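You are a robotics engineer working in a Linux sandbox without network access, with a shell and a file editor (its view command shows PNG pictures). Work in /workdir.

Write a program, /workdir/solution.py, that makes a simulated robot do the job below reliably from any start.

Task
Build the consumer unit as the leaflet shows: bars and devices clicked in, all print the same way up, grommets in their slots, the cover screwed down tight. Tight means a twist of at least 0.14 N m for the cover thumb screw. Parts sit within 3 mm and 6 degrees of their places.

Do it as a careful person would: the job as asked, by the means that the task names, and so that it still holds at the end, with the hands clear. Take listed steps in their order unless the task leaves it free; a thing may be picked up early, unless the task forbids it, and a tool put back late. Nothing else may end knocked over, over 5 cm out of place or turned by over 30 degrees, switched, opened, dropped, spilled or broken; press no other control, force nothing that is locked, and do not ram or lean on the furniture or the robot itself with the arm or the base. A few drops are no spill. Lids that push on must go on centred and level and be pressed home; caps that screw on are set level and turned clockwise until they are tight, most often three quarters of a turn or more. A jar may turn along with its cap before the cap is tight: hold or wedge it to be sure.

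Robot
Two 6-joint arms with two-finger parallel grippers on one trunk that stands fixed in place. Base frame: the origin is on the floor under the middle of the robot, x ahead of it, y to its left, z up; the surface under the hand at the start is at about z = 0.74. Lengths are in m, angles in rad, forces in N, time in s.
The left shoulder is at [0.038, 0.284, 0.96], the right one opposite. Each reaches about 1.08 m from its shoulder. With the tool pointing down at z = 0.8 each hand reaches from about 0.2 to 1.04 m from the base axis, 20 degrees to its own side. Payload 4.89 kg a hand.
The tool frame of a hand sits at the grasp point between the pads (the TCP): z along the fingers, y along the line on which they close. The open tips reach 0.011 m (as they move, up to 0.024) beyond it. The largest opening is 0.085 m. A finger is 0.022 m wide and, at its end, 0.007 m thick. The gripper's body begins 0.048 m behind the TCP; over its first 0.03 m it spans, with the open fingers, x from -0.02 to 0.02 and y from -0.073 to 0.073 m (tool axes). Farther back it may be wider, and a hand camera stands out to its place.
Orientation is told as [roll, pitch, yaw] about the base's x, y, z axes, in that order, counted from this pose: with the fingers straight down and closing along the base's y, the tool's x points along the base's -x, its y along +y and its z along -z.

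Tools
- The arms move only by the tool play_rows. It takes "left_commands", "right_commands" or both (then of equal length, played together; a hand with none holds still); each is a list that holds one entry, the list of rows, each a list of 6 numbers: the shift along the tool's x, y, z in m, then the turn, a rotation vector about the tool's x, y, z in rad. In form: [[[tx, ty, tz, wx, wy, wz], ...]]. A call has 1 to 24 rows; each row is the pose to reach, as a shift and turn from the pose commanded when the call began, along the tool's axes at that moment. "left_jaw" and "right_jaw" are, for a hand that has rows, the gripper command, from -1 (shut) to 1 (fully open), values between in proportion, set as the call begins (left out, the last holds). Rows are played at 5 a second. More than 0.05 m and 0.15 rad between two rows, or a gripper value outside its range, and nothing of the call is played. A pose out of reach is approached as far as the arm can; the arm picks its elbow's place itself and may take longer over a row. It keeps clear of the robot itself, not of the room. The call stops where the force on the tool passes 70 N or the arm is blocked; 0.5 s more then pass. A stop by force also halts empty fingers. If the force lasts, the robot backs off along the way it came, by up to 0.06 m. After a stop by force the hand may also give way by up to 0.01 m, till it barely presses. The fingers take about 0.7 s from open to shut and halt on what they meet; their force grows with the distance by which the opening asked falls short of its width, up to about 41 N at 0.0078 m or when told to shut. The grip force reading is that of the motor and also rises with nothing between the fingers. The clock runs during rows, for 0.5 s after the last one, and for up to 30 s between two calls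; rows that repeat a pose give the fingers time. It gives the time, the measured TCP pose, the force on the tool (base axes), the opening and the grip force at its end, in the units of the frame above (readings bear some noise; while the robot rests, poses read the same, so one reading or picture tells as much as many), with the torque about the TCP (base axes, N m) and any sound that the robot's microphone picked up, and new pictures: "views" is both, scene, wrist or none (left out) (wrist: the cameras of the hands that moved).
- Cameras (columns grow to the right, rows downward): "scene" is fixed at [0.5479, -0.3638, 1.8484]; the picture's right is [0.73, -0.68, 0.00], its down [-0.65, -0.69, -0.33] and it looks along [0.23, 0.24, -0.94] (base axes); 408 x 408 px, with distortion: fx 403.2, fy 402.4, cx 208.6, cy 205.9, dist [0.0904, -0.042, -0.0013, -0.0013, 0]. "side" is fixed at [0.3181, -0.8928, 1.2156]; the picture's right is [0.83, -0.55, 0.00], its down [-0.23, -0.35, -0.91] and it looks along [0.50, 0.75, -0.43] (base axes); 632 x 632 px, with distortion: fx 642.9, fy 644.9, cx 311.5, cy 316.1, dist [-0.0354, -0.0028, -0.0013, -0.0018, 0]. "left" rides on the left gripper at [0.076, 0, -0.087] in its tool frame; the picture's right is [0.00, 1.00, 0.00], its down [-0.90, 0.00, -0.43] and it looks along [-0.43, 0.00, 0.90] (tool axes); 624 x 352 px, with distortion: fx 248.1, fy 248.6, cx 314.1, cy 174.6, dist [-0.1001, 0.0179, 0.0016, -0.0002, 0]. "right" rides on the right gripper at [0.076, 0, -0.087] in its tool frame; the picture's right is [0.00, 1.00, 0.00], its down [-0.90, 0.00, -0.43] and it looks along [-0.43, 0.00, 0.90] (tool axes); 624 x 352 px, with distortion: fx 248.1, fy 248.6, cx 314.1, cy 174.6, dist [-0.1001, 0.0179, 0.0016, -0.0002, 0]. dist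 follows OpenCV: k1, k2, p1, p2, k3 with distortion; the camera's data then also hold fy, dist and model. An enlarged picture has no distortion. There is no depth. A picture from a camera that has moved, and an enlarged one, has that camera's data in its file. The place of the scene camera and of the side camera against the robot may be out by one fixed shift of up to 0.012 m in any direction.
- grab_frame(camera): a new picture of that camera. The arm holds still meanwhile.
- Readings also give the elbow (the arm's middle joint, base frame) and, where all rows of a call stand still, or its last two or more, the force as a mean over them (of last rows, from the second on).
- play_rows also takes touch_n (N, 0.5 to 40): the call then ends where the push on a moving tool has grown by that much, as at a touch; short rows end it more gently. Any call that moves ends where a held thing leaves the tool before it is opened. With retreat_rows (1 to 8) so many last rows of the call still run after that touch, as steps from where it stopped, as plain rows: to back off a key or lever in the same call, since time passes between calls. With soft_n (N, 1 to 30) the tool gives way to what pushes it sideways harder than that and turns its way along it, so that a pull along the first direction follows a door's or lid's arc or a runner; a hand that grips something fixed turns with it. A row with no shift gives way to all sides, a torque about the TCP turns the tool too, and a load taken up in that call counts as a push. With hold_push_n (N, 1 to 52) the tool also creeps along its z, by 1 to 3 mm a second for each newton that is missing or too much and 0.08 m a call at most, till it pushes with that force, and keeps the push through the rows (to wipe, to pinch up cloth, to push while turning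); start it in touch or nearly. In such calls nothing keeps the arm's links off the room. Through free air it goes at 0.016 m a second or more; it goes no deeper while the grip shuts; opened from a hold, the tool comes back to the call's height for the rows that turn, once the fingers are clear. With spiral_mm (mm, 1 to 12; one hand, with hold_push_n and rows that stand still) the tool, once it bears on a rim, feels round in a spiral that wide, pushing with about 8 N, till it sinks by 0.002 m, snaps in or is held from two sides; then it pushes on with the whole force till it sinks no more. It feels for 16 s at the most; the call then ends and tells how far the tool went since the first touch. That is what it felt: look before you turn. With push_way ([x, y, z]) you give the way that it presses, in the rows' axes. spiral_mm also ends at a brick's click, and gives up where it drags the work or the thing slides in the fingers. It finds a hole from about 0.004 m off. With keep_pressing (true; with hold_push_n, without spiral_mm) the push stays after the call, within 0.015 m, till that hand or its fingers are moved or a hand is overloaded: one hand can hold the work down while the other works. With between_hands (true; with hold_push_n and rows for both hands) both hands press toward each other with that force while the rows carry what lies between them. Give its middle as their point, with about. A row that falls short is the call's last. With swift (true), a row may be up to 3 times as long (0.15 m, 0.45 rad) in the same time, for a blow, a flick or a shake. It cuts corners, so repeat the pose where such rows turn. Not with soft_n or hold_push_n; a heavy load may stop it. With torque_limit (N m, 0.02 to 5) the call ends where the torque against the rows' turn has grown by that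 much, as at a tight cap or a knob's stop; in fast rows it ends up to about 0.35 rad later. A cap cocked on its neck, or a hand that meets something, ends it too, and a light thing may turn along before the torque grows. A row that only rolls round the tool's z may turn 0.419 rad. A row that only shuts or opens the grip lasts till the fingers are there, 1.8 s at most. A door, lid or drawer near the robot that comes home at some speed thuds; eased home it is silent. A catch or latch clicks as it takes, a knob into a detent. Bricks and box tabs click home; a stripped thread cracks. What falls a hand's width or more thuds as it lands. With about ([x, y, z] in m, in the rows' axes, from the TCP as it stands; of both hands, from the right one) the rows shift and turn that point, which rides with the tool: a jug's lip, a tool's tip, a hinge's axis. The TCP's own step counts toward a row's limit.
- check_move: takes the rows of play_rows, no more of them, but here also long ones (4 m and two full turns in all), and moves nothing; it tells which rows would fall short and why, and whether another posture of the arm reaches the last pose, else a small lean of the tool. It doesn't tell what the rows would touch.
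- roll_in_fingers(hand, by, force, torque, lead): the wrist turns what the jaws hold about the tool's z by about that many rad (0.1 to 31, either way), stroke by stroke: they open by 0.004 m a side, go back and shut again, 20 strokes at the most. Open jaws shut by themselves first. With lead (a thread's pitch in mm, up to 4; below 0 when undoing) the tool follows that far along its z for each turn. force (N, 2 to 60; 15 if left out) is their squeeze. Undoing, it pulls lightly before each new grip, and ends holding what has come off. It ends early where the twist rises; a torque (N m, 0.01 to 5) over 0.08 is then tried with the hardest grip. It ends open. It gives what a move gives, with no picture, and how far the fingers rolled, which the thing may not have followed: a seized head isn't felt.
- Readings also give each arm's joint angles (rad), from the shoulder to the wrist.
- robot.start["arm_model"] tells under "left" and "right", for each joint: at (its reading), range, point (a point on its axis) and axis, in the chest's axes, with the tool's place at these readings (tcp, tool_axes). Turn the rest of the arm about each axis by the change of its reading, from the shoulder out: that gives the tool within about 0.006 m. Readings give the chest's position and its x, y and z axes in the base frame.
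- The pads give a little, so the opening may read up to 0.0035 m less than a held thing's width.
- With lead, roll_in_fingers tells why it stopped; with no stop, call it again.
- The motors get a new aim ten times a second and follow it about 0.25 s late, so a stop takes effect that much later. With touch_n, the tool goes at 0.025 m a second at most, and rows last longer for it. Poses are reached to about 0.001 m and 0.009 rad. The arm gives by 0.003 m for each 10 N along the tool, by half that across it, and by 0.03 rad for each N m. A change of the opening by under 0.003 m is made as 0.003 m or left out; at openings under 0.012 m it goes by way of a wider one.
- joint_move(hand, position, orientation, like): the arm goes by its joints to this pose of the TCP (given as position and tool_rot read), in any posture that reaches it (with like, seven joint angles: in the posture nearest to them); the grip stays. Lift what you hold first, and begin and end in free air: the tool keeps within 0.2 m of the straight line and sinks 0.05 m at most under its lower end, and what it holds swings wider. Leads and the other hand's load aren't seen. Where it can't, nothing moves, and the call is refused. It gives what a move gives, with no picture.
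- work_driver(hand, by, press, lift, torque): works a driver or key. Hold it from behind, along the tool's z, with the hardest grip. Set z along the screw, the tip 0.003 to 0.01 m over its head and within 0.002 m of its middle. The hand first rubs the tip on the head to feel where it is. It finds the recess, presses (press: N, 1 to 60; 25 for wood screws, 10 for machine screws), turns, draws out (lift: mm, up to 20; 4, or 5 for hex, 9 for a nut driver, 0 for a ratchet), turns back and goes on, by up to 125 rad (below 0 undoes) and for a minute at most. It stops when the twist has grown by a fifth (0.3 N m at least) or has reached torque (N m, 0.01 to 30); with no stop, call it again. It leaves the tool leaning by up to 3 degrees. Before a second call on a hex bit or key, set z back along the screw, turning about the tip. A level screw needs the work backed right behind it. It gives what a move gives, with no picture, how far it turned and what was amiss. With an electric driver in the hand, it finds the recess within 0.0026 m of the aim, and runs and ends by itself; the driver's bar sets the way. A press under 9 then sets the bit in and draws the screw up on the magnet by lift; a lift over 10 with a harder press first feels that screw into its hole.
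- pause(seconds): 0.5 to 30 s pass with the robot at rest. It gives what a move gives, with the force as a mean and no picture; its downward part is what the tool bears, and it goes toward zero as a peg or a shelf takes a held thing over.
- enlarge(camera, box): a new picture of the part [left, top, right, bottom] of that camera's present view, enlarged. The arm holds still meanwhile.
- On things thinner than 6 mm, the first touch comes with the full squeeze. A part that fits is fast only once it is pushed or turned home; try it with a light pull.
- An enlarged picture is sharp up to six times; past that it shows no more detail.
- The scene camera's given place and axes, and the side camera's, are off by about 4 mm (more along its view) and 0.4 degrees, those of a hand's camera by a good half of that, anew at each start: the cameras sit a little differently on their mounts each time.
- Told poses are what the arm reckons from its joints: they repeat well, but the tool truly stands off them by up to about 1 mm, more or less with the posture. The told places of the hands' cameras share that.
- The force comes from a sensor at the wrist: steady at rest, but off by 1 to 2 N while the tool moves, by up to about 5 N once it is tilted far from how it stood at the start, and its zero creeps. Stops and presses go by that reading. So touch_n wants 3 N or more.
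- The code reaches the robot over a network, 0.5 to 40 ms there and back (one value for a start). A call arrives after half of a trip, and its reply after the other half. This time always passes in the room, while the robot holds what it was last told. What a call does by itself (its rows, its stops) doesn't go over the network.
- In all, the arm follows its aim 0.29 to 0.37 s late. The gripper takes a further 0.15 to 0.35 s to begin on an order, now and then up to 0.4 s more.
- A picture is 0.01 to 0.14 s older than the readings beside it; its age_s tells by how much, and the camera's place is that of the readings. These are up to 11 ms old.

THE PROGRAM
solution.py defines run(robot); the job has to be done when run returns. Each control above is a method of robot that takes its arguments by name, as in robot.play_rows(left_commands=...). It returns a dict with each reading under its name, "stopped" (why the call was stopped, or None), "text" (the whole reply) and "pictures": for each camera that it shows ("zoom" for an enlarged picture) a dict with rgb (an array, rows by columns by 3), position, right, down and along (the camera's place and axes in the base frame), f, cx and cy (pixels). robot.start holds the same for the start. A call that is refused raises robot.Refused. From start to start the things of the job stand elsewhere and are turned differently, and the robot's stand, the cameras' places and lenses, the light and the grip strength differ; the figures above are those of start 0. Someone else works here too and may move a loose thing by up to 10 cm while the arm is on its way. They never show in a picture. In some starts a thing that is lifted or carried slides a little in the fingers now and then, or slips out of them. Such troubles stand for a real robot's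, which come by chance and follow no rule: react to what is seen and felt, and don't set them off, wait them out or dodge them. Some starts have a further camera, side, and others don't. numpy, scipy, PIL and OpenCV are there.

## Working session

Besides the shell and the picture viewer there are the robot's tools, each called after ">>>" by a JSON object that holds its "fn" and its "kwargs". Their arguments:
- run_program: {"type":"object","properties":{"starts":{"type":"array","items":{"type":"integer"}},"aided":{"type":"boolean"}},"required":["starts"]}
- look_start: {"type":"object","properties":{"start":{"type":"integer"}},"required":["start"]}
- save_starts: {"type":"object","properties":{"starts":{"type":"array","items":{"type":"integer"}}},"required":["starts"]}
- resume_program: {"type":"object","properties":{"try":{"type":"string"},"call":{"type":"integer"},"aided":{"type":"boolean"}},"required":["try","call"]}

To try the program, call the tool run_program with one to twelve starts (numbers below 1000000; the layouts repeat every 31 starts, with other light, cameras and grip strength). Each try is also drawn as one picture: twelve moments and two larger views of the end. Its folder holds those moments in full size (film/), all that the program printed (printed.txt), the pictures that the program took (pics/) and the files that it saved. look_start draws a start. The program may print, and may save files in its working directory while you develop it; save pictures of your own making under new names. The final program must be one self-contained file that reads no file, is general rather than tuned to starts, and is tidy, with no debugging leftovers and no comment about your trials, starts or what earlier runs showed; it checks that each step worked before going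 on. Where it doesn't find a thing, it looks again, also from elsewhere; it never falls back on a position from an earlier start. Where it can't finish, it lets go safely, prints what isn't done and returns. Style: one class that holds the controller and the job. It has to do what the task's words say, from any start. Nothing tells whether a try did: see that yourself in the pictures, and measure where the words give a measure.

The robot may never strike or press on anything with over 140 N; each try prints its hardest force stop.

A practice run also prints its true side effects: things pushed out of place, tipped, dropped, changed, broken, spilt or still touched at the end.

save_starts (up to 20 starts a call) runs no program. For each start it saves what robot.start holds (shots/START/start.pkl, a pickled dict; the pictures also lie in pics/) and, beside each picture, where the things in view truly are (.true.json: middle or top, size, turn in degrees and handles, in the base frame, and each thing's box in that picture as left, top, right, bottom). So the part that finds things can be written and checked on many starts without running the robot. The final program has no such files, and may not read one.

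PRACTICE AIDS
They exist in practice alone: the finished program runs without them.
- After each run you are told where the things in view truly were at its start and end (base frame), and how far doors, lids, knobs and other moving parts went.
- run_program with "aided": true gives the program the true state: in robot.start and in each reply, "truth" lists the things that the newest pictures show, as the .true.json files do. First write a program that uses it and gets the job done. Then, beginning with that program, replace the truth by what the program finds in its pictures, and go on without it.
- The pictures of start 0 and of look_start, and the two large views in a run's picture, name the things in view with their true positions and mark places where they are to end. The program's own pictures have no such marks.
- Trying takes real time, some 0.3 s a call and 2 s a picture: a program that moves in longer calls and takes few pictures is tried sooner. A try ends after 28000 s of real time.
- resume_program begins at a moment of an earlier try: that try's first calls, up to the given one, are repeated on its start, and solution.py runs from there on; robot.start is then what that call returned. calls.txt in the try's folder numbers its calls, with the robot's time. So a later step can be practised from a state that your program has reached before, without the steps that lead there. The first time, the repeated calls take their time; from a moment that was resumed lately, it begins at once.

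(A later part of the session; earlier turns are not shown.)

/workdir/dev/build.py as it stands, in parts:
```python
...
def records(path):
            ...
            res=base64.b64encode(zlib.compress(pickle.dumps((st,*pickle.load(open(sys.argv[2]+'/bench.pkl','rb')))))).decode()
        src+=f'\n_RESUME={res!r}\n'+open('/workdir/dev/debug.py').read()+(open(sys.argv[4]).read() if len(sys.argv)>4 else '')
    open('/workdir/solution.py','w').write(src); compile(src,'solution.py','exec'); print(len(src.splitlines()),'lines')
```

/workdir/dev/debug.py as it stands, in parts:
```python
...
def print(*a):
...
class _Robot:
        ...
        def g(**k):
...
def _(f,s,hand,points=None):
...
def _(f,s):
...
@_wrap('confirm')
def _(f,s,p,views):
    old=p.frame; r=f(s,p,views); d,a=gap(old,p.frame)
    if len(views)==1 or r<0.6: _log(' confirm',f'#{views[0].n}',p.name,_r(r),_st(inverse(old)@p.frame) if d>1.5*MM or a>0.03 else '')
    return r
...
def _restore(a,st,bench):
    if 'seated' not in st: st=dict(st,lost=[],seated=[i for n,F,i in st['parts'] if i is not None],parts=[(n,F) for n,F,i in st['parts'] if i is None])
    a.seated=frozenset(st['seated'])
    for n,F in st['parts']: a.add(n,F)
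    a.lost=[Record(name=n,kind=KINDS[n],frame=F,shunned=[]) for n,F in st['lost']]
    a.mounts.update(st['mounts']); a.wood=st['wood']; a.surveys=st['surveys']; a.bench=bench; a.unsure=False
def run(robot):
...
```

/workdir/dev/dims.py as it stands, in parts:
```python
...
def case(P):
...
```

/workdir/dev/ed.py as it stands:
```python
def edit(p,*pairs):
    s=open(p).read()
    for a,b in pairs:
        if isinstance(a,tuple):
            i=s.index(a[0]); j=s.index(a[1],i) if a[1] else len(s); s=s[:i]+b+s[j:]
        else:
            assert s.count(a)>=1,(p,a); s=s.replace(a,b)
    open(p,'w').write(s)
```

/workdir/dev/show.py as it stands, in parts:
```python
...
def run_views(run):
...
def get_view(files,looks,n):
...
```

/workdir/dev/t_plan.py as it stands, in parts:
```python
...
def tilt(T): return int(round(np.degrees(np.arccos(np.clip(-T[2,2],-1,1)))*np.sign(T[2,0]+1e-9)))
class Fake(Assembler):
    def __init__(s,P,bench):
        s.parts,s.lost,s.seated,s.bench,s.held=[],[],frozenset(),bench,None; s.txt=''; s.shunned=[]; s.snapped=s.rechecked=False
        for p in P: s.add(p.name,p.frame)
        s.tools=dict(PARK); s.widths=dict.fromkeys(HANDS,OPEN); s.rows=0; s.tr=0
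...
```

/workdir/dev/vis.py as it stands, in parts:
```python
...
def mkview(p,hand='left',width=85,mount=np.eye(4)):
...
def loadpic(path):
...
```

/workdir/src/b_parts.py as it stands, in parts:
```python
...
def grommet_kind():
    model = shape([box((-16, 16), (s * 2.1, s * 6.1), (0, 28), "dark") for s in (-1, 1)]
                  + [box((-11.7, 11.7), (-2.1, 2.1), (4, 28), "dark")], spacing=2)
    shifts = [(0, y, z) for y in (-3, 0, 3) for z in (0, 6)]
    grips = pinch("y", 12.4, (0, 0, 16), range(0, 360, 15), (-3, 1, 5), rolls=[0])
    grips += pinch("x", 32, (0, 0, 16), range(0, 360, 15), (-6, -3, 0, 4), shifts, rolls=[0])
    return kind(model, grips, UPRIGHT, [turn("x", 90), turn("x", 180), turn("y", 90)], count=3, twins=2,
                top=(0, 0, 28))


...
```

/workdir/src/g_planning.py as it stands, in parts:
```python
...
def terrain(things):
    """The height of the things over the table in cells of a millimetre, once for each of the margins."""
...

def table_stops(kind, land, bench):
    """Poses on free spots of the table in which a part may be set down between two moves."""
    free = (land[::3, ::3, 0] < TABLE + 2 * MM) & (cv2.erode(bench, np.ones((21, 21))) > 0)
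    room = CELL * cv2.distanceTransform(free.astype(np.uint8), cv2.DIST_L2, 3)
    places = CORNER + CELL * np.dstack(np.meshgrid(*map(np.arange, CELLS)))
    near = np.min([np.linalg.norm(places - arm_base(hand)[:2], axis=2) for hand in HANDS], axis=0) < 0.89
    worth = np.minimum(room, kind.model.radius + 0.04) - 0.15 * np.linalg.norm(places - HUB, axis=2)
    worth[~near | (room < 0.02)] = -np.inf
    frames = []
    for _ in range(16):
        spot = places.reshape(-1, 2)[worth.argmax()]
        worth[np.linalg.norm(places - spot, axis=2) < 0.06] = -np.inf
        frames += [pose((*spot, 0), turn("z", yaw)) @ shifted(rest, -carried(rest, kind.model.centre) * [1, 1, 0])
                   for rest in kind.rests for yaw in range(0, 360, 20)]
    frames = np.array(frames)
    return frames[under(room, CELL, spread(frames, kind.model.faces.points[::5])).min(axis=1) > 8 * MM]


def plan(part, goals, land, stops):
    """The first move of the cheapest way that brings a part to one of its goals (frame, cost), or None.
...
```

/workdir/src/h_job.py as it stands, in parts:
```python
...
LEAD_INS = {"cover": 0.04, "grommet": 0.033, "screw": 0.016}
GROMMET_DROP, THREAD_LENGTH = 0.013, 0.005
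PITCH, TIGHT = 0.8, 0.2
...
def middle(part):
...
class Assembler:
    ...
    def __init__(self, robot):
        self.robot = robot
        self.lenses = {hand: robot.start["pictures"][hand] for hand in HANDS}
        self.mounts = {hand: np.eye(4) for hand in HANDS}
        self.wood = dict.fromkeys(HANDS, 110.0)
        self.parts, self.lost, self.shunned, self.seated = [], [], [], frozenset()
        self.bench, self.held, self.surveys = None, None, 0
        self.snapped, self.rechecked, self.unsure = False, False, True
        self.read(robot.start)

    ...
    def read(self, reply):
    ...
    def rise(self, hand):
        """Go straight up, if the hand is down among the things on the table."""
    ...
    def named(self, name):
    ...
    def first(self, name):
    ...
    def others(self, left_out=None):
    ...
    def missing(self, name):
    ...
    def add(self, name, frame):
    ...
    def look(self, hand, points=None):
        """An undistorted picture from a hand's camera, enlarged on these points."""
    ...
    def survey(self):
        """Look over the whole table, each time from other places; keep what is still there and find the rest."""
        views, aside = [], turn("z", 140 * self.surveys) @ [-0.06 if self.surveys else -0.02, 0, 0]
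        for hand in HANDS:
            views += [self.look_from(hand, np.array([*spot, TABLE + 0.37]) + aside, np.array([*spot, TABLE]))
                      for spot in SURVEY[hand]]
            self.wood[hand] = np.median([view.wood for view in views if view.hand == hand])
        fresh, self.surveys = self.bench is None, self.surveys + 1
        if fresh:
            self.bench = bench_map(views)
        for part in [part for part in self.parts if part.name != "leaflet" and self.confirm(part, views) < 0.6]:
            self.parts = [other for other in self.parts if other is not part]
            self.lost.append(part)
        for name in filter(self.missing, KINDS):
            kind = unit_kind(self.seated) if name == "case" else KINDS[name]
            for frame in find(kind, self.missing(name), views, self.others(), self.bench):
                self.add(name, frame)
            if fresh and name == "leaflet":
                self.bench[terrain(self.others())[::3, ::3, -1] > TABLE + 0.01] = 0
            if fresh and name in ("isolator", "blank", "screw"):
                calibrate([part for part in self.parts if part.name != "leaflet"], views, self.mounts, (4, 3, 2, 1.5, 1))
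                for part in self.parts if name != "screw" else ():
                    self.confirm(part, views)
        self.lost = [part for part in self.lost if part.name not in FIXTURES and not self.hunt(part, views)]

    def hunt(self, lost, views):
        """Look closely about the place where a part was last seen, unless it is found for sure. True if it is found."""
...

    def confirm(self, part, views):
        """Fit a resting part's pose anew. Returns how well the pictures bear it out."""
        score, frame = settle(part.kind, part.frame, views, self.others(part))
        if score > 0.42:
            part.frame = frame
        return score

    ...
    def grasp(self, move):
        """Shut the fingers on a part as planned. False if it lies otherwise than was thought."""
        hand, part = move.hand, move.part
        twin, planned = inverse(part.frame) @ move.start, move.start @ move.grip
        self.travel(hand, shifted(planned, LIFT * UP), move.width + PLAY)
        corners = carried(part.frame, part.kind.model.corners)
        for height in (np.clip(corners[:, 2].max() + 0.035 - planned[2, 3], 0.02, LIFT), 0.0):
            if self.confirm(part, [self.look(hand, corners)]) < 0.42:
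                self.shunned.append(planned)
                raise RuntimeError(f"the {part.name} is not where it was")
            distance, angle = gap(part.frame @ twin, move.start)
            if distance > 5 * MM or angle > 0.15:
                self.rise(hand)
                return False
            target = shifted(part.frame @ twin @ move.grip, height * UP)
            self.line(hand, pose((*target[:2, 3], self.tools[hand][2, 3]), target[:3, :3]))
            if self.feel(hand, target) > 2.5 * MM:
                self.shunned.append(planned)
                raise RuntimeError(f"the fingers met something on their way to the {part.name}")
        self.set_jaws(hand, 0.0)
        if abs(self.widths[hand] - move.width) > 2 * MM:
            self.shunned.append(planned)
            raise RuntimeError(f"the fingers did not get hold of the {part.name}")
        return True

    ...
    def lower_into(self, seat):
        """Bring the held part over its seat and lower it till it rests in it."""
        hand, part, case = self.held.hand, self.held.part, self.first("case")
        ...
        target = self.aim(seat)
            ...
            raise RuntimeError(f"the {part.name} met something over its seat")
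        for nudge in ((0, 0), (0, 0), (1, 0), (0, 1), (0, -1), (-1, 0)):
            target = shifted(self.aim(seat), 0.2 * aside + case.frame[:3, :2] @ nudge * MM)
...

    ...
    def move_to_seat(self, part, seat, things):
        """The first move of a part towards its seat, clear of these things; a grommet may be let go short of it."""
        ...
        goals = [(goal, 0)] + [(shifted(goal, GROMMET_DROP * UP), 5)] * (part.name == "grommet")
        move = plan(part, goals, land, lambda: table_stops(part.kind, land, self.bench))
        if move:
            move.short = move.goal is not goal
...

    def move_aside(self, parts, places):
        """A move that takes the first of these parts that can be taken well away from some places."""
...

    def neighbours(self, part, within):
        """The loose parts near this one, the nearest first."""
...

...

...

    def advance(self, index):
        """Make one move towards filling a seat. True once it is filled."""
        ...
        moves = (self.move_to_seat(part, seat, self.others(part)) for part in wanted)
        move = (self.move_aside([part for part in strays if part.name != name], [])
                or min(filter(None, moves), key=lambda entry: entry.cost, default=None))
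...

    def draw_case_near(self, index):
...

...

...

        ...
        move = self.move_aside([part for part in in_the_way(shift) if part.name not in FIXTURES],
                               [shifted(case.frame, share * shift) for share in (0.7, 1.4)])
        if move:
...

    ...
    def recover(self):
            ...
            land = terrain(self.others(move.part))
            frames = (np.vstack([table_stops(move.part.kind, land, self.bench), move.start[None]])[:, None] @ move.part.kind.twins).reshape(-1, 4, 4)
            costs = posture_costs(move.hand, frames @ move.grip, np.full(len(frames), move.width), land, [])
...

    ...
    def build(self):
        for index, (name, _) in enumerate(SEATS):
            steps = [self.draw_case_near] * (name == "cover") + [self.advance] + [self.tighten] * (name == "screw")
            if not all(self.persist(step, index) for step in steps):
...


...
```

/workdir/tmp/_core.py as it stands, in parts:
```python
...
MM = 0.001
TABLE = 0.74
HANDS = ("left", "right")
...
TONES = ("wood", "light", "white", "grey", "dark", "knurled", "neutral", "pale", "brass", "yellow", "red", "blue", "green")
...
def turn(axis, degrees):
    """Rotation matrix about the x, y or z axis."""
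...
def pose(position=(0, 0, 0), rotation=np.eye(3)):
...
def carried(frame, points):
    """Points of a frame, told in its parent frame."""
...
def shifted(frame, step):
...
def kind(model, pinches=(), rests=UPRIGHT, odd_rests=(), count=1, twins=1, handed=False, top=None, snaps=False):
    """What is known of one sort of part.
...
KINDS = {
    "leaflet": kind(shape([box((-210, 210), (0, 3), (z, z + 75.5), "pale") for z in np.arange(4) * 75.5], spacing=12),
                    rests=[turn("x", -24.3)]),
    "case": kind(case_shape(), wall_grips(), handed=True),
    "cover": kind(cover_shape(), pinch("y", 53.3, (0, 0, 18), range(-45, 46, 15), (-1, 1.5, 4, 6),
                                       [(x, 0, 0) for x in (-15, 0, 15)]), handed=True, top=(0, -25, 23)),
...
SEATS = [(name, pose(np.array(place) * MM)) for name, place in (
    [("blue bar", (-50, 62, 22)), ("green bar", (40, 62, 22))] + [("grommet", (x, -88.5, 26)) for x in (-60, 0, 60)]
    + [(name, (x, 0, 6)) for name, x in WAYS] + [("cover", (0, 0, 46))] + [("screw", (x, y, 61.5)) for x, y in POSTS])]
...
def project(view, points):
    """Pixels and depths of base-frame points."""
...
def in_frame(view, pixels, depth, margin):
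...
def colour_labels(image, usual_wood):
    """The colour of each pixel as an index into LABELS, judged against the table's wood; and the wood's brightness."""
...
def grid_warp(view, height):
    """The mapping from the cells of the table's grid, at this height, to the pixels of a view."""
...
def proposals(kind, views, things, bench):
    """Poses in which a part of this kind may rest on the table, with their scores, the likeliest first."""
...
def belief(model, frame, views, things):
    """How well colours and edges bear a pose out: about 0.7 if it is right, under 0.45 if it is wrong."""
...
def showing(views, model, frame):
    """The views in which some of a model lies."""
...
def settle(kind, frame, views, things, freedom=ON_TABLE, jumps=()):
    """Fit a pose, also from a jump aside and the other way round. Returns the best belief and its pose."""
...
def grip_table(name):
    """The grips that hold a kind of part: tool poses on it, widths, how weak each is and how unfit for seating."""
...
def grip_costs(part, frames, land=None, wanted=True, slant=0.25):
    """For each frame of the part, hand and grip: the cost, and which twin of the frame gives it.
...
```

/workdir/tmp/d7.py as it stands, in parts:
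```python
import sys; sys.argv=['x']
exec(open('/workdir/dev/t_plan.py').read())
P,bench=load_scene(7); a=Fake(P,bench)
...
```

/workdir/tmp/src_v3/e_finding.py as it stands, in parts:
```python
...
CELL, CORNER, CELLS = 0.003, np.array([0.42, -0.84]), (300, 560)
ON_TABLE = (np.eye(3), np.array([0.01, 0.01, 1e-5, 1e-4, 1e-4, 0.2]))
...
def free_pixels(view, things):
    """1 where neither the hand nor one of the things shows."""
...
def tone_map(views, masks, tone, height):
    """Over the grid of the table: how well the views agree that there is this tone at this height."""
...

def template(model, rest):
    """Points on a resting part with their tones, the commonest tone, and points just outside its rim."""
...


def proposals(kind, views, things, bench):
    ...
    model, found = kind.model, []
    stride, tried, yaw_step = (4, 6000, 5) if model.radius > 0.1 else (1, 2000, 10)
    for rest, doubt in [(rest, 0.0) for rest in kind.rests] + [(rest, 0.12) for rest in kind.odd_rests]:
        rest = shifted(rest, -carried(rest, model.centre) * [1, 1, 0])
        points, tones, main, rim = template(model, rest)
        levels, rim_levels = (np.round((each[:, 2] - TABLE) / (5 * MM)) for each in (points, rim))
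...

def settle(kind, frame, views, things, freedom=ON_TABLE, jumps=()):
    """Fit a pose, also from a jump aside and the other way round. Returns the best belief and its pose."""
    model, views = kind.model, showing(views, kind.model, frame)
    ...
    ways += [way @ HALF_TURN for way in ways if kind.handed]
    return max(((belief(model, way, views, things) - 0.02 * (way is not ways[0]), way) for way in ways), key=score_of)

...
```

View /workdir/tmp/a.png

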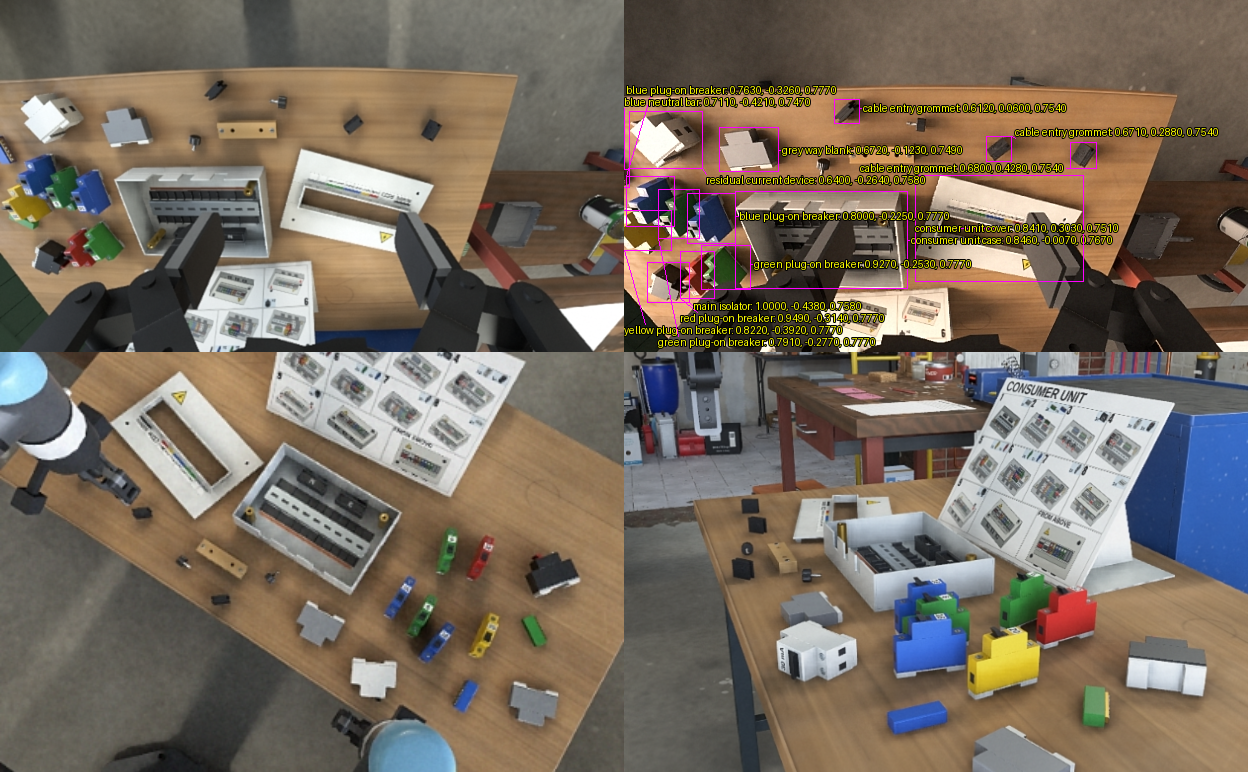

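```bash
cd /workdir; grep -n " ! " runs/019_start31/log.txt | grep -v snap | head -5| cut -c1-150; head -12 runs/019_start31/calls.txt | cut -c1-120; python3 - <<'E'
import sys; sys.path.insert(0,'/workdir/dev'); sys.argv=['x']
from show import *
files,looks=run_views('019_start31'); ims=[]
for n in (1,2,8,19,20,26):
    v=get_view(files,looks,n); g=cv2.warpPerspective(v.image,grid_warp(v,TABLE+0.01)@np.array([[1/4,0,40],[0,1/4,295],[0,0,1]]),(200,280),flags=cv2.INTER_LINEAR|cv2.WARP_INVERSE_MAP); ims.append(g.astype(np.uint8))
Image.fromarray(np.hstack(ims)).save('tmp/a.png')
E
```

```text
9:  50    112   ! play_rows thud, thud 
347: 708   1441   ! roll_in_fingers  the twist at the wrist rose to the torque asked for
1 1.6 s play_rows
2 2.5 s play_rows
3 4.9 s play_rows
4 7.8 s play_rows
5 7.8 s enlarge
6 10.2 s play_rows
7 10.3 s enlarge
8 12.7 s play_rows
9 12.7 s enlarge
10 16.2 s play_rows
11 16.3 s enlarge
12 18.4 s play_rows
```

View /workdir/tmp/a.png

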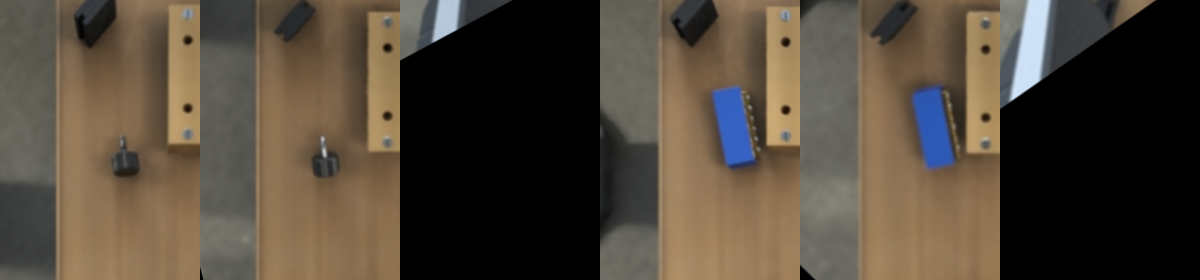

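```bash
cd /workdir; cat dev/vis.py | cut -c1-220; cat > dev/t_survey.py <<'E'
"""python3 dev/t_survey.py RUN.. : replay the first survey of runs, print all beliefs of small parts"""
import sys,time; sys.path.insert(0,'/workdir/dev')
from show import *
exec(open('/workdir/src/h_job.py').read())
class Replay(Assembler):
    def __init__(s,run,first=0):
        s.files,s.looks=run_views(run); s.n=first; s.views=[]
        s.mounts={h:np.eye(4) for h in HANDS}; s.wood=dict.fromkeys(HANDS,110.); s.parts,s.lost,s.shunned,s.seated=[],[],[],frozenset(); s.bench=None; s.surveys=0
    def look_from(s,hand,eye,target):
        v=mkview(loadpic(s.files[s.n]),hand,85,s.mounts[hand]); v.labels,v.wood=colour_labels(v.image,s.wood[hand]); s.n+=1; s.views.append(v); return v
    def hunt(s,*a): return True
if __name__=='__main__':
    for run in sys.argv[1:]:
        t=time.time(); a=Replay(run); a.survey()
        B=[(p.name,round(float(belief(p.kind.model,p.frame,showing(a.views,p.kind.model,p.frame),a.others(p))),2)) for p in a.parts]
        print(run,round(time.time()-t),'missing',[n for n in KINDS if a.missing(n)],[b for b in B if b[1]<0.66 or b[0]=='screw'],flush=True)
        pickle.dump(([(p.name,p.frame) for p in a.parts],a.mounts,a.bench,[v.pose for v in a.views]),open(f'/workdir/tmp/sv_{run}.pkl','wb'))
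E
cat > tmp/t.py <<'E'
exec(open('/workdir/dev/t_survey.py').read().split("if __name__")[0])
import builtins
_find=find
def find(kind,count,views,things,bench):
    if kind is KINDS['screw']:
        pickle.dump((views,[(p.name,p.frame) for p in a.parts],bench),open('/workdir/tmp/scr.pkl','wb'))
        for sc,d,f in proposals(kind,views,things,bench)[:14]:
            b,g=settle(kind,f,views,things); print(round(float(sc),2),d,np.round(f[:3,3],3),round(float(b),2),np.round(g[:3,3],3),np.round(g[:3,2],1))
    return _find(kind,count,views,things,bench)
a=Replay('019_start31'); a.survey(); print([(p.name,np.round(p.frame[:3,3],3)) for p in a.named('screw')])
E
python3 tmp/t.py | head -32
```

```text
"""dev helpers on top of the src modules"""
import glob,pickle,json,os,sys
from PIL import Image
_src=''.join(open(f).read()+'\n\n' for f in sorted(glob.glob('/workdir/src/[a-g]_*.py')))
if not os.path.exists('/workdir/tmp/_core.py') or open('/workdir/tmp/_core.py').read()!=_src: open('/workdir/tmp/_core.py','w').write(_src)
exec(compile(_src,'/workdir/tmp/_core.py','exec'))
np.set_printoptions(precision=4,suppress=True,linewidth=200)
def mkview(p,hand='left',width=85,mount=np.eye(4)):
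    R=Rotation.from_matrix(np.stack([p['right'],p['down'],p['along']],1)).as_matrix()
    told=pose(p['position'],R)
    im=cv2.GaussianBlur(p['rgb'].astype(np.float32),(0,0),0.7)
    return Record(rgb=p['rgb'],image=im,told=told,pose=told@mount,hand=hand,focal=p['f'],centre=np.array([p['cx'],p['cy']]),
        labels=colour_labels(im,110)[0],blinds=[(hand_outline(width),told@inverse(CAMERA))])
def loadpic(path):
    p=json.load(open(path[:-4]+'.json')); p['rgb']=np.array(Image.open(path).convert('RGB')); return p
def overlay(view,items,things=[],scale=2,gamma=0.75,color=(0,255,255)):
    im=cv2.resize((255*(view.rgb/255.)**gamma).astype(np.uint8),None,fx=scale,fy=scale,interpolation=cv2.INTER_CUBIC)
    for k,(m,f) in enumerate(items):
        e=visible_edges(view,m,f,things+[t for j,t in enumerate(items) if j!=k])
        if len(e)==0: continue
        for u in (project(view,carried(f,e[:,:3]))[0]+0.5)*scale-0.5:
            cv2.circle(im,(int(round(u[0]*4)),int(round(u[1]*4))),3,color,-1,cv2.LINE_AA,2)
    return im
from mont import mont
0.74 0.0 [0.704 0.003 0.75 ] 0.75 [0.704 0.003 0.75 ] [-0.9  0.4 -0. ]
0.61 0.12 [0.699 0.003 0.753] 0.47 [0.699 0.005 0.753] [ 0. -0. -1.]
0.6 0.0 [ 1.164 -0.137  0.75 ] 0.32 [ 1.159 -0.134  0.75 ] [-0.2  1.  -0. ]
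0.59 0.0 [ 0.579 -0.229  0.75 ] 0.22 [ 0.573 -0.227  0.75 ] [ 1.  -0.1 -0. ]
0.58 0.0 [ 0.579 -0.205  0.75 ] 0.21 [ 0.573 -0.211  0.75 ] [ 1. -0.  0.]
0.56 0.0 [ 0.579 -0.169  0.75 ] 0.2 [ 0.573 -0.171  0.75 ] [ 1. -0.  0.]
0.55 0.12 [0.636 0.165 0.753] 0.5 [0.634 0.167 0.753] [ 0.  0. -1.]
0.55 0.0 [ 0.579 -0.247  0.75 ] 0.31 [ 0.571 -0.253  0.75 ] [ 1. -0. -0.]
0.55 0.0 [1.13  0.198 0.75 ] 0.34 [1.124 0.192 0.75 ] [ 0.1  1.  -0. ]
0.54 0.0 [0.579 0.083 0.75 ] 0.26 [0.583 0.074 0.75 ] [-1.  0.  0.]
0.53 0.0 [0.579 0.458 0.75 ] 0.2 [0.573 0.456 0.75 ] [1. 0. 0.]
0.53 0.0 [ 0.579 -0.094  0.75 ] 0.21 [ 0.573 -0.093  0.75 ] [ 1. -0.  0.]
0.52 0.0 [0.579 0.551 0.75 ] 0.22 [0.573 0.553 0.75 ] [ 1. -0.  0.]
0.52 0.0 [0.579 0.125 0.75 ] 0.19 [0.573 0.12  0.75 ] [1. 0. 0.]
[('screw', array([0.704, 0.003, 0.75 ]))]
```

```bash
cd /workdir; python3 dev/show.py 019_start7 102 103 -next; python3 -c "
from PIL import Image
i=Image.open('/workdir/tmp/v.png'); print(i.size); i.resize((i.width*2//3,i.height*2//3)).save('/workdir/tmp/v.png')"
```

```text
(1248, 350)
```

View /workdir/tmp/v.png

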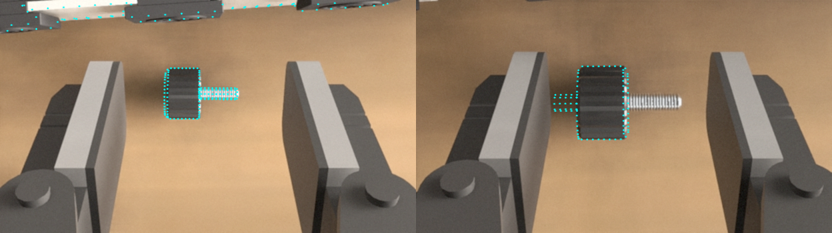

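```bash
cd /workdir; python3 - <<'E'
import sys; sys.path.insert(0,'dev')
from ed import edit
edit('src/e_finding.py',
('''def settle(kind, frame, views, things, freedom=ON_TABLE, jumps=()):
    """Fit a pose, also from a jump aside and the other way round. Returns the best belief and its pose."""''',
'''def settle(kind, frame, views, things, freedom=ON_TABLE, jumps=(), trust=0.02):
    """Fit a pose, also from a jump aside and the other way round. Returns the best belief and its pose.

    The pose as given has a head start over the others, by the trust in it.
    """'''),
('- 0.02 * (way is not ways[0])','- trust * (way is not ways[0])'),
('''def template(model, rest):''','''def bare_map(views, things, bench):
    """The cells, well within the table top, on which the views show nothing but wood or known things."""
    strange = tone_map(views, [free_pixels(view, things) for view in views], TONES.index("wood"), TABLE) < -0.75
    strange = cv2.morphologyEx(strange.astype(np.uint8), cv2.MORPH_OPEN, np.ones((3, 3)))
    return (cv2.erode(bench, np.ones((21, 21))) > 0) & (cv2.dilate(strange, np.ones((7, 7))) == 0)


def template(model, rest):'''))
edit('src/g_planning.py',
('def table_stops(kind, land, bench):','def table_stops(kind, land, bare):'),
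('& (cv2.erode(bench, np.ones((21, 21))) > 0)','& bare'))
edit('src/h_job.py',
('self.bench, self.held, self.surveys = None, None, 0','self.bench, self.bare, self.held, self.surveys = None, None, None, 0'),
('''not self.hunt(part, views)]
''','''not self.hunt(part, views)]
        self.bare = bare_map(views, self.others(), self.bench)
'''),
('''    def confirm(self, part, views):''','''    def confirm(self, part, views, trust=0.02):'''),
('settle(part.kind, part.frame, views, self.others(part))\n        if score > 0.42','settle(part.kind, part.frame, views, self.others(part), trust=trust)\n        if score > 0.42'),
('self.confirm(part, [self.look(hand, corners)]) < 0.42','self.confirm(part, [self.look(hand, corners)], 0.02 if height else 0.3) < 0.42'),
('''                self.rise(hand)
                return False''','''                self.shunned.append(planned)
                self.rise(hand)
                return False'''),
('table_stops(part.kind, land, self.bench))\n        if move','table_stops(part.kind, land, self.bare))\n        if move'),
('table_stops(move.part.kind, land, self.bench)','table_stops(move.part.kind, land, self.bare)'),
(('    def move_aside(self','    def neighbours('),
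'''    def move_aside(self, parts, places=()):
        """A move that takes the first of these parts that can be taken well clear of the case in some poses."""
        taken = terrain([(KINDS["case"].model, place) for place in places])[::3, ::3, 0] > TABLE + 2 * MM
        bare = self.bare & (cv2.dilate(taken.astype(np.uint8), np.ones((41, 41))) == 0)
        for part in parts:
            land = terrain(self.others(part))
            stops = table_stops(part.kind, land, bare)
            move = plan(part, [], land, lambda: stops[np.linalg.norm(stops[:, :2, 3] - middle(part)[:2], axis=1) > 0.06])
            if move:
                return move
        return None

'''),
('part.name != name], [])','part.name != name], [case.frame])'),
('for share in (0.7, 1.4)','for share in (0, 0.6, 1.2)'),
('''    def advance(self, index):''','''    def take_stock(self, index):
        """See that no part is missing, or look again a few times. True when the work can begin."""
        for name in filter(self.missing, KINDS):
            if self.surveys < 4:
                raise RuntimeError(f"a {name} is not found")
        return True

    def advance(self, index):'''),
('steps = [self.draw_case_near] * (name == "cover") + [self.advance]','steps = [self.take_stock] * (index == 0) + [self.draw_case_near] * (name == "cover") + [self.advance]'))
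edit('src/h_job.py',('def move_aside(self, parts, places=()):','def move_aside(self, parts, places):'))
edit('dev/debug.py',("def _(f,s,p,views):\n    old=p.frame; r=f(s,p,views)","def _(f,s,p,views,*x):\n    old=p.frame; r=f(s,p,views,*x)"),("a.bench=bench;","a.bench=bench; a.bare=cv2.erode(bench,np.ones((21,21)))>0;"))
edit('dev/t_plan.py',("s.shunned=[];","s.shunned=[]; s.bare=cv2.erode(bench,np.ones((21,21)))>0;"))
E
cat > tmp/t.py <<'E'
import sys; sys.path.insert(0,'/workdir/dev')
from vis import *
import types; sys.modules['__main__'].__dict__.update(globals())
views,ps,bench=pickle.load(open('/workdir/tmp/scr.pkl','rb'))
things=[(KINDS[n].model,f) for n,f in ps]
k=KINDS['screw']; k.count=6
P=proposals(k,views,things,bench)
for i,(sc,d,f) in enumerate(P):
    if np.linalg.norm(f[:2,3]-[0.634,0.162])<0.02: b,g=settle(k,f,views,things); print(i,round(float(sc),2),d,np.round(f[:3,3],3),round(float(b),2),np.round(g[:3,2],1))
r,c=np.nonzero(bench); print(CORNER+CELL*np.array([c.min(),r.min()]))
bare=bare_map(views,things,bench)
L=[cv2.warpPerspective((v.labels*25).astype(np.uint8),grid_warp(v,TABLE+0.01)@np.array([[1/6,0,60],[0,1/6,322],[0,0,1]]),(150,150),flags=cv2.INTER_NEAREST|cv2.WARP_INVERSE_MAP) for v in views[:3]]
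im=np.hstack([(bare*155+bench*100).astype(np.uint8).T[::-1,::-1],np.vstack([np.hstack(L[:2]),np.hstack(L[1:])])]); Image.fromarray(im).save('/workdir/tmp/a.png')
E
python3 tmp/t.py
```

```text
1 0.72 0.0 [0.633 0.16  0.75 ] 0.77 [ 0.1  1.  -0. ]
7 0.55 0.12 [0.636 0.165 0.753] 0.5 [ 0.  0. -1.]
[ 0.579 -0.615]
```

View /workdir/tmp/a.png

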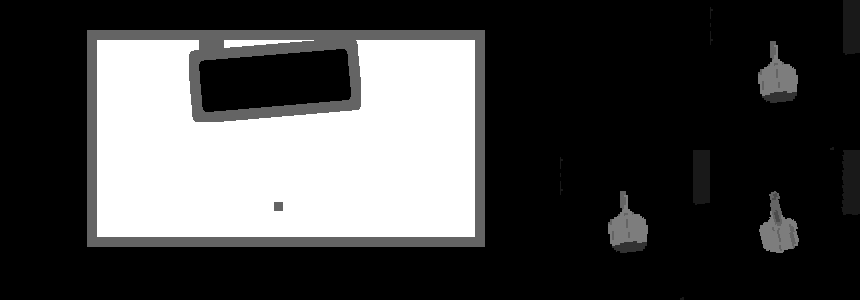

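```bash
cd /workdir; python3 - <<'E'
import sys; sys.path.insert(0,'dev')
from ed import edit
edit('src/e_finding.py',
('rest = shifted(rest, -carried(rest, model.centre) * [1, 1, 0])\n        points, tones, main','rest = shifted(rest, -carried(rest, model.faces.points.mean(axis=0)) * [1, 1, 0])\n        points, tones, main'),
('(1, 2000, 10)','(1, 3000, 10)'),
('''TONES.index("wood"), TABLE) < -0.75
    strange = cv2.morphologyEx(strange.astype(np.uint8), cv2.MORPH_OPEN, np.ones((3, 3)))''','''TONES.index("wood"), TABLE + 8 * MM)
    strange = cv2.morphologyEx((strange < -0.7).astype(np.uint8), cv2.MORPH_OPEN, np.ones((2, 2)))'''))
E
sed -i 's/k.count=6/k.count=2/' tmp/t.py; python3 tmp/t.py
(OMP_NUM_THREADS=1 OPENBLAS_NUM_THREADS=1 python3 dev/t_survey.py 019_start{31,2,3,7,13,11,12,15} > tmp/s1.txt 2>&1 &); (OMP_NUM_THREADS=1 OPENBLAS_NUM_THREADS=1 python3 dev/t_survey.py 019_start{35,39,41,45} 017_start{1,5,6,9} > tmp/s2.txt 2>&1 &) ; for s in 41 31 13; do echo "-- $s"; grep -B9 -A7 "no way\|does not go\|cover is not" runs/019_start$s/log.txt | cut -c1-150 | grep -v "held\|case #" ; done
```

```text
1 0.75 0.0 [0.633 0.16  0.75 ] 0.77 [ 0.1  1.  -0. ]
11 0.52 0.12 [0.636 0.165 0.753] 0.5 [ 0.  0. -1.]
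[ 0.579 -0.615]
-- 41
 194    394  feel calls 2 off [0.3 0.3 2.9] F [0.0, -0.4, 0.6]
 195    396  push 8  [0.1 -0.1 0.0] F [-2.0, 0.6, 7.6] w 0.0124
 199    401  misfit [-0.2 0.2 0.5][-2.0 -0.5 -1.0] snapped False
 199    401 ==  4 grommet real 523
 199    401  draw_out grommet at [738.4 -8.5 754.0]
 204    416  feel calls 2 off [0.8 -0.2 19.3] F [-0.1, 0.0, 0.2]
 205    421  push 3  [-38.7 -31.8 -6.4] F [-0.3, -0.2, -1.1] w 0.0
 206    422   to [700.1 -40.7 754.0]
 206    422 PRINT Looking again: there was no way to take the grommet.
 238    470  confirm #46 grommet -0.34 
 238    470  hunt #60..60 grommet last [700.1 -40.7 754.0] True 0 s ['[736.1 -13.4 740.0][-0.0 0.0 -89.3]']
 238    470 survey #46 39 s; missing ['screw'] case ['[860.9 -13.3 740.0][0.0 0.0 -93.7]']
 238    470 ==  4 grommet real 578
 238    470 move grommet right w 32 tilt 0 > 0 cost 7.4  from [736.1 -13.4 740.0] tip [0.0 -3.0 12.0]
 240    482  confirm #60 grommet 0.87 
 243    487  confirm #61 grommet 0.87 
-- 31
 291    554  feel calls 2 off [-0.1 -0.3 25.0] F [-0.2, -0.1, 0.6]
 297    561  feel calls 3 off [0.2 -0.0 25.4] F [0.5, -0.1, 0.7]
 302    567  feel calls 2 off [0.1 0.1 26.3] F [0.0, 0.2, 1.2]
 303    568 PRINT Looking again: the grommet does not go into its seat.
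 303    568 recover grommet w 0.0124 at [757.2 -68.6 813.1]
 344    629 survey #76 35 s; missing ['screw'] case ['[844.5 -7.1 740.0][0.0 0.0 -89.6]']
 344    629 ==  4 grommet real 723
 344    629 move grommet right w 12 tilt 0 > 0 cost 2.0 final from [670.6 -362.7 740.0] tip [0.0 0.0 11.0]
 346    639  confirm #90 grommet 0.83 
 349    644  confirm #91 grommet 0.85 
-- 13
 556   1078  confirm #117 case 0.75 
 559   1083  confirm #118 case 0.7 
 562   1090  grasp True w 0.0027 F [-0.7, 0.8, 2.2]
 566   1096 == draw_case_near 15 cover real 1104
 566   1096 ==  15 cover real 1104
 566   1096 move cover left w 53 tilt 0 > 0 cost 6.2 final from [855.3 358.1 740.0] tip [0.0 0.0 12.0]
 569   1103  confirm #120 cover 0.86 
 572   1108  confirm #121 cover 0.24 
 572   1108 PRINT Looking again: the cover is not where it was.
 604   1151  confirm #122 cover 0.2 
 604   1151  hunt #136..136 cover last [855.3 357.6 751.5] True 0 s ['[849.7 411.8 740.0][-0.0 -0.0 -93.4]']
 604   1151 survey #122 48 s; missing [] case ['[836.9 29.5 740.0][-0.0 -0.0 83.2]']
 604   1151 ==  15 cover real 1168
 604   1151 move cover left w 53 tilt 0 > 0 cost 6.2 final from [849.7 411.8 740.0] tip [0.0 0.0 12.0]
 607   1164  confirm #136 cover 0.88 
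 610   1170  confirm #137 cover 0.85 
```

View /workdir/tmp/a.png

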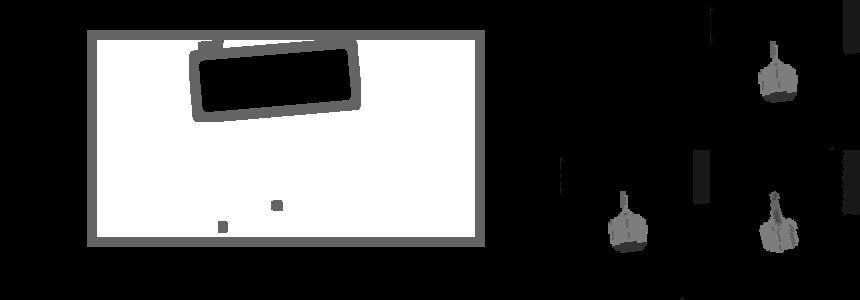

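```bash
cd /workdir; grep -h "survey #0" runs/01[79]_*/log.txt | grep -o "missing \[[^]]*\]" | sort | uniq -c; sed -n 100,129p runs/019_start31/log.txt | cut -c1-130; cat > tmp/t.py <<'E'
import sys; sys.argv=['x']
exec(open('/workdir/dev/t_plan.py').read())
from build import records
st=[s for s in records('/workdir/runs/019_start41/states.pkl') if s['call']==199][-1]; bench=pickle.load(open('/workdir/runs/019_start41/bench.pkl','rb'))[0]
a=Fake([],bench); a.seated=frozenset(st['seated'])
for n,F in st['parts']: a.add(n,F)
g=a.first('grommet'); print([(p.name,np.round(middle(p)[:2]*1000)) for p in a.neighbours(g,0.12)]); G=grip_table('grommet')
land=terrain(a.others(g)); c,t=grip_costs(g,[g.frame],land)
print(sorted([(round(float(c[0,h,k]+G.weakness[k]),1),int(k),round(G.widths[k]*1000),tilt(g.frame@g.kind.twins[t[0,h,k]]@G.tools[k])) for h,k in zip(*np.nonzero(np.isfinite(c[0])))])[:5])
m=a.move_to_seat(g,SEATS[4][1],a.others(g)); print(m and m.cost)
E
python3 tmp/t.py
```

```text
      2 missing ['screw']
     22 missing []
 253    496  feel calls 2 off [0.4 -0.0 2.1] F [-0.1, 0.0, 0.9]
 254    498  push 8  [0.0 -0.1 0.0] F [-2.0, 0.9, 7.6] w 0.0124
 258    503  case #65 0.87 372 [-0.1 0.2 -0.2][-0.0 0.0 -0.0]
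 258    503  misfit [-0.2 0.7 -0.1][2.0 -0.5 0.0] snapped False
 258    503 ==  4 grommet real 619
 258    503 move grommet right w 12 tilt 0 > 0 cost 2.0 final from [611.7 60.2 740.0] tip [0.0 0.0 11.0]
 261    512  confirm #66 grommet 0.83 [2.4 -0.3 -0.0][0.0 0.0 0.0]
 264    517  confirm #67 grommet 0.87 
 267    522  grasp True w 0.0124 F [-0.1, 0.0, -0.3]
 270    526  held #68 0.84 [0.5 -0.4 -0.4][0.1 0.5 0.2]
 270    526  case #68 0.81 445 [1.2 0.1 -0.2][-0.0 0.1 -0.1]
 273    531  held #69 0.83 [0.2 0.4 -0.4][0.1 0.1 0.2]
 273    531  case #69 0.81 318 [0.5 0.3 -0.1][-0.1 0.1 0.1]
 276    535  feel calls 2 off [0.4 -0.2 25.0] F [0.3, -0.3, 0.7]
 278    537  held #70 0.85 [0.4 0.1 -0.2][0.0 0.1 0.1]
 278    537  case #70 0.81 317 [0.1 0.3 0.0][-0.1 0.1 0.0]
 281    542  feel calls 2 off [-0.1 -0.7 24.5] F [-0.1, -0.7, 0.8]
 283    543  held #71 0.82 [0.1 -0.4 -0.2][-0.0 0.0 0.1]
 283    543  case #71 0.81 317 [0.1 -0.4 -0.1][-0.0 0.1 -0.0]
 286    548  feel calls 2 off [-0.1 0.4 24.6] F [0.0, -0.4, 0.5]
 288    549  held #72 0.84 [0.1 0.3 0.0][0.0 -0.0 0.0]
 288    549  case #72 0.82 285 [0.0 0.2 -0.3][-0.0 0.1 -0.0]
 291    554  feel calls 2 off [-0.1 -0.3 25.0] F [-0.2, -0.1, 0.6]
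 293    555  held #73 0.81 [-0.3 -0.1 0.1][-0.1 0.0 -0.0]
 293    555  case #73 0.83 275 [-0.1 0.1 -0.2][-0.0 0.0 0.0]
 297    561  feel calls 3 off [0.2 -0.0 25.4] F [0.5, -0.1, 0.7]
 299    562  held #74 0.84 [0.2 -0.1 0.3][-0.0 0.1 -0.0]
 299    562  case #74 0.8 301 [0.2 -0.6 -0.1][-0.0 0.1 -0.1]
 302    567  feel calls 2 off [0.1 0.1 26.3] F [0.0, 0.2, 1.2]
 303    568 PRINT Looking again: the grommet does not go into its seat.
[('screw', array([685.,  -1.]))]
[(0.9, 298, 32, 15), (0.9, 298, 32, 15), (0.9, 300, 32, 15), (0.9, 300, 32, 15), (0.9, 305, 32, 15)]
None
```

```bash
cd /workdir; cat >> tmp/t.py <<'E'
print(np.round(g.frame,3))
E
python3 tmp/t.py | tail -4; grep -h -A3 "spiral" runs/019_*/log.txt | cut -c1-170 | grep -v "held\|case #"; cat tmp/s1.txt tmp/s2.txt
```

```text
[[-0.014 -1.    -0.     0.738]
 [-1.     0.014 -0.    -0.009]
 [ 0.     0.    -1.     0.768]
 [ 0.     0.     0.     1.   ]]
```

```bash
cd /workdir; python3 - <<'E'
import sys; sys.path.insert(0,'dev')
from ed import edit
edit('src/h_job.py',('for nudge in ((0, 0), (0, 0), (1, 0), (0, 1), (0, -1), (-1, 0)):','for nudge in NUDGES:'),
('GROMMET_DROP, THREAD','NUDGES = ((0, 0), (0, 0), (1, 0), (-1, 0), (0, 1), (0, -1), (2, 0), (-2, 0), (0, 2), (0, -2))\nGROMMET_DROP, THREAD'))
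edit('src/b_parts.py',('''UPRIGHT, [turn("x", 90), turn("x", 180), turn("y", 90)], count=3''','''UPRIGHT + [turn("x", 90)], [turn("x", 180), turn("y", 90)], count=3'''))
E
sleep 500; cat tmp/s1.txt tmp/s2.txt
```

```text
019_start31 52 missing [] [('screw', 0.77), ('screw', 0.75)]
019_start2 43 missing [] [('screw', 0.75), ('screw', 0.72)]
019_start3 44 missing [] [('screw', 0.71), ('screw', 0.67)]
019_start7 42 missing [] [('leaflet', 0.64), ('isolator', 0.64), ('grommet', 0.62), ('screw', 0.61), ('screw', 0.58)]
019_start13 44 missing [] [('leaflet', 0.61), ('screw', 0.74), ('screw', 0.72)]
019_start11 45 missing [] [('grommet', 0.64), ('grommet', 0.58), ('screw', 0.65), ('screw', 0.64)]
019_start12 45 missing [] [('leaflet', 0.59), ('screw', 0.65), ('screw', 0.64)]
019_start15 51 missing [] [('leaflet', 0.57), ('RCD', 0.64), ('yellow breaker', 0.61), ('screw', 0.78), ('screw', 0.68)]
019_start35 51 missing [] [('screw', 0.68), ('screw', 0.6)]
019_start39 46 missing [] [('leaflet', 0.65), ('blank', 0.64), ('screw', 0.66), ('screw', 0.64)]
019_start41 45 missing [] [('leaflet', 0.59), ('grommet', 0.54), ('screw', 0.65), ('screw', 0.62)]
019_start45 44 missing [] [('screw', 0.69), ('screw', 0.67)]
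017_start1 45 missing [] [('screw', 0.73), ('screw', 0.72)]
017_start5 47 missing [] [('screw', 0.67), ('screw', 0.64)]
017_start6 44 missing [] [('screw', 0.61), ('screw', 0.61)]
017_start9 46 missing [] [('leaflet', 0.6), ('screw', 0.74), ('screw', 0.68)]
```

```bash
cd /workdir; cat > tmp/t.py <<'E'
import sys; sys.path.insert(0,'/workdir/dev')
from vis import *
for f in sorted(glob.glob('/workdir/tmp/sv_*.pkl')):
    ps=pickle.load(open(f,'rb'))[0]
    odd=[(n,np.round(F[:3,3],3),np.round(F[2,:3],1)) for n,F in ps if not any(np.allclose(F[2,:3],(r@t)[2,:3],atol=.15) for r in KINDS[n].rests[:1 if n=='grommet' else 9] for t in KINDS[n].twins)]
    if odd: print(f[-16:],odd)
E
python3 tmp/t.py; cat > tmp/t2.py <<'E'
exec(open('/workdir/dev/t_survey.py').read().split("if __name__")[0])
_find=find
def find(kind,count,views,things,bench):
    if kind is KINDS['grommet']:
        for sc,d,f in proposals(kind,views,things,bench)[:20]:
            if np.linalg.norm(f[:2,3]-[.739,-.009])<0.04:
                b,g=settle(kind,f,views,things); print(round(float(sc),2),d,np.round(f[:3,3],3),round(float(b),2),np.round(g[:3,3],3),np.round(g[2,:3],1))
    return _find(kind,count,views,things,bench)
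a=Replay('019_start41'); a.survey(); print([np.round(p.frame[:3,3],3) for p in a.named('grommet')])
ims=[]
for v in a.views:
    u,d=project(v,np.array([[.739,-.009,.754]]))
    if in_frame(v,u,d,30).all():
        x,y=u[0].astype(int); ims.append(cv2.resize(v.rgb[y-30:y+30,x-30:x+30],None,fx=3,fy=3,interpolation=cv2.INTER_CUBIC))
Image.fromarray(np.hstack(ims)).save('/workdir/tmp/a.png')
E
python3 tmp/t2.py
```

```text
0.76 0.0 [ 0.738 -0.006  0.74 ] 0.74 [ 0.738 -0.008  0.74 ] [-0.  0.  1.]
0.69 0.12 [ 0.741 -0.006  0.768] 0.63 [ 0.739 -0.008  0.768] [-0.  0. -1.]
0.65 0.12 [0.736 0.008 0.756] 0.57 [0.738 0.006 0.756] [-1. -0.  0.]
0.5 0.0 [ 0.747 -0.003  0.746] 0.23 [ 0.748 -0.004  0.746] [0. 1. 0.]
[array([ 0.738, -0.009,  0.74 ]), array([0.628, 0.163, 0.74 ]), array([0.731, 0.16 , 0.74 ])]
```

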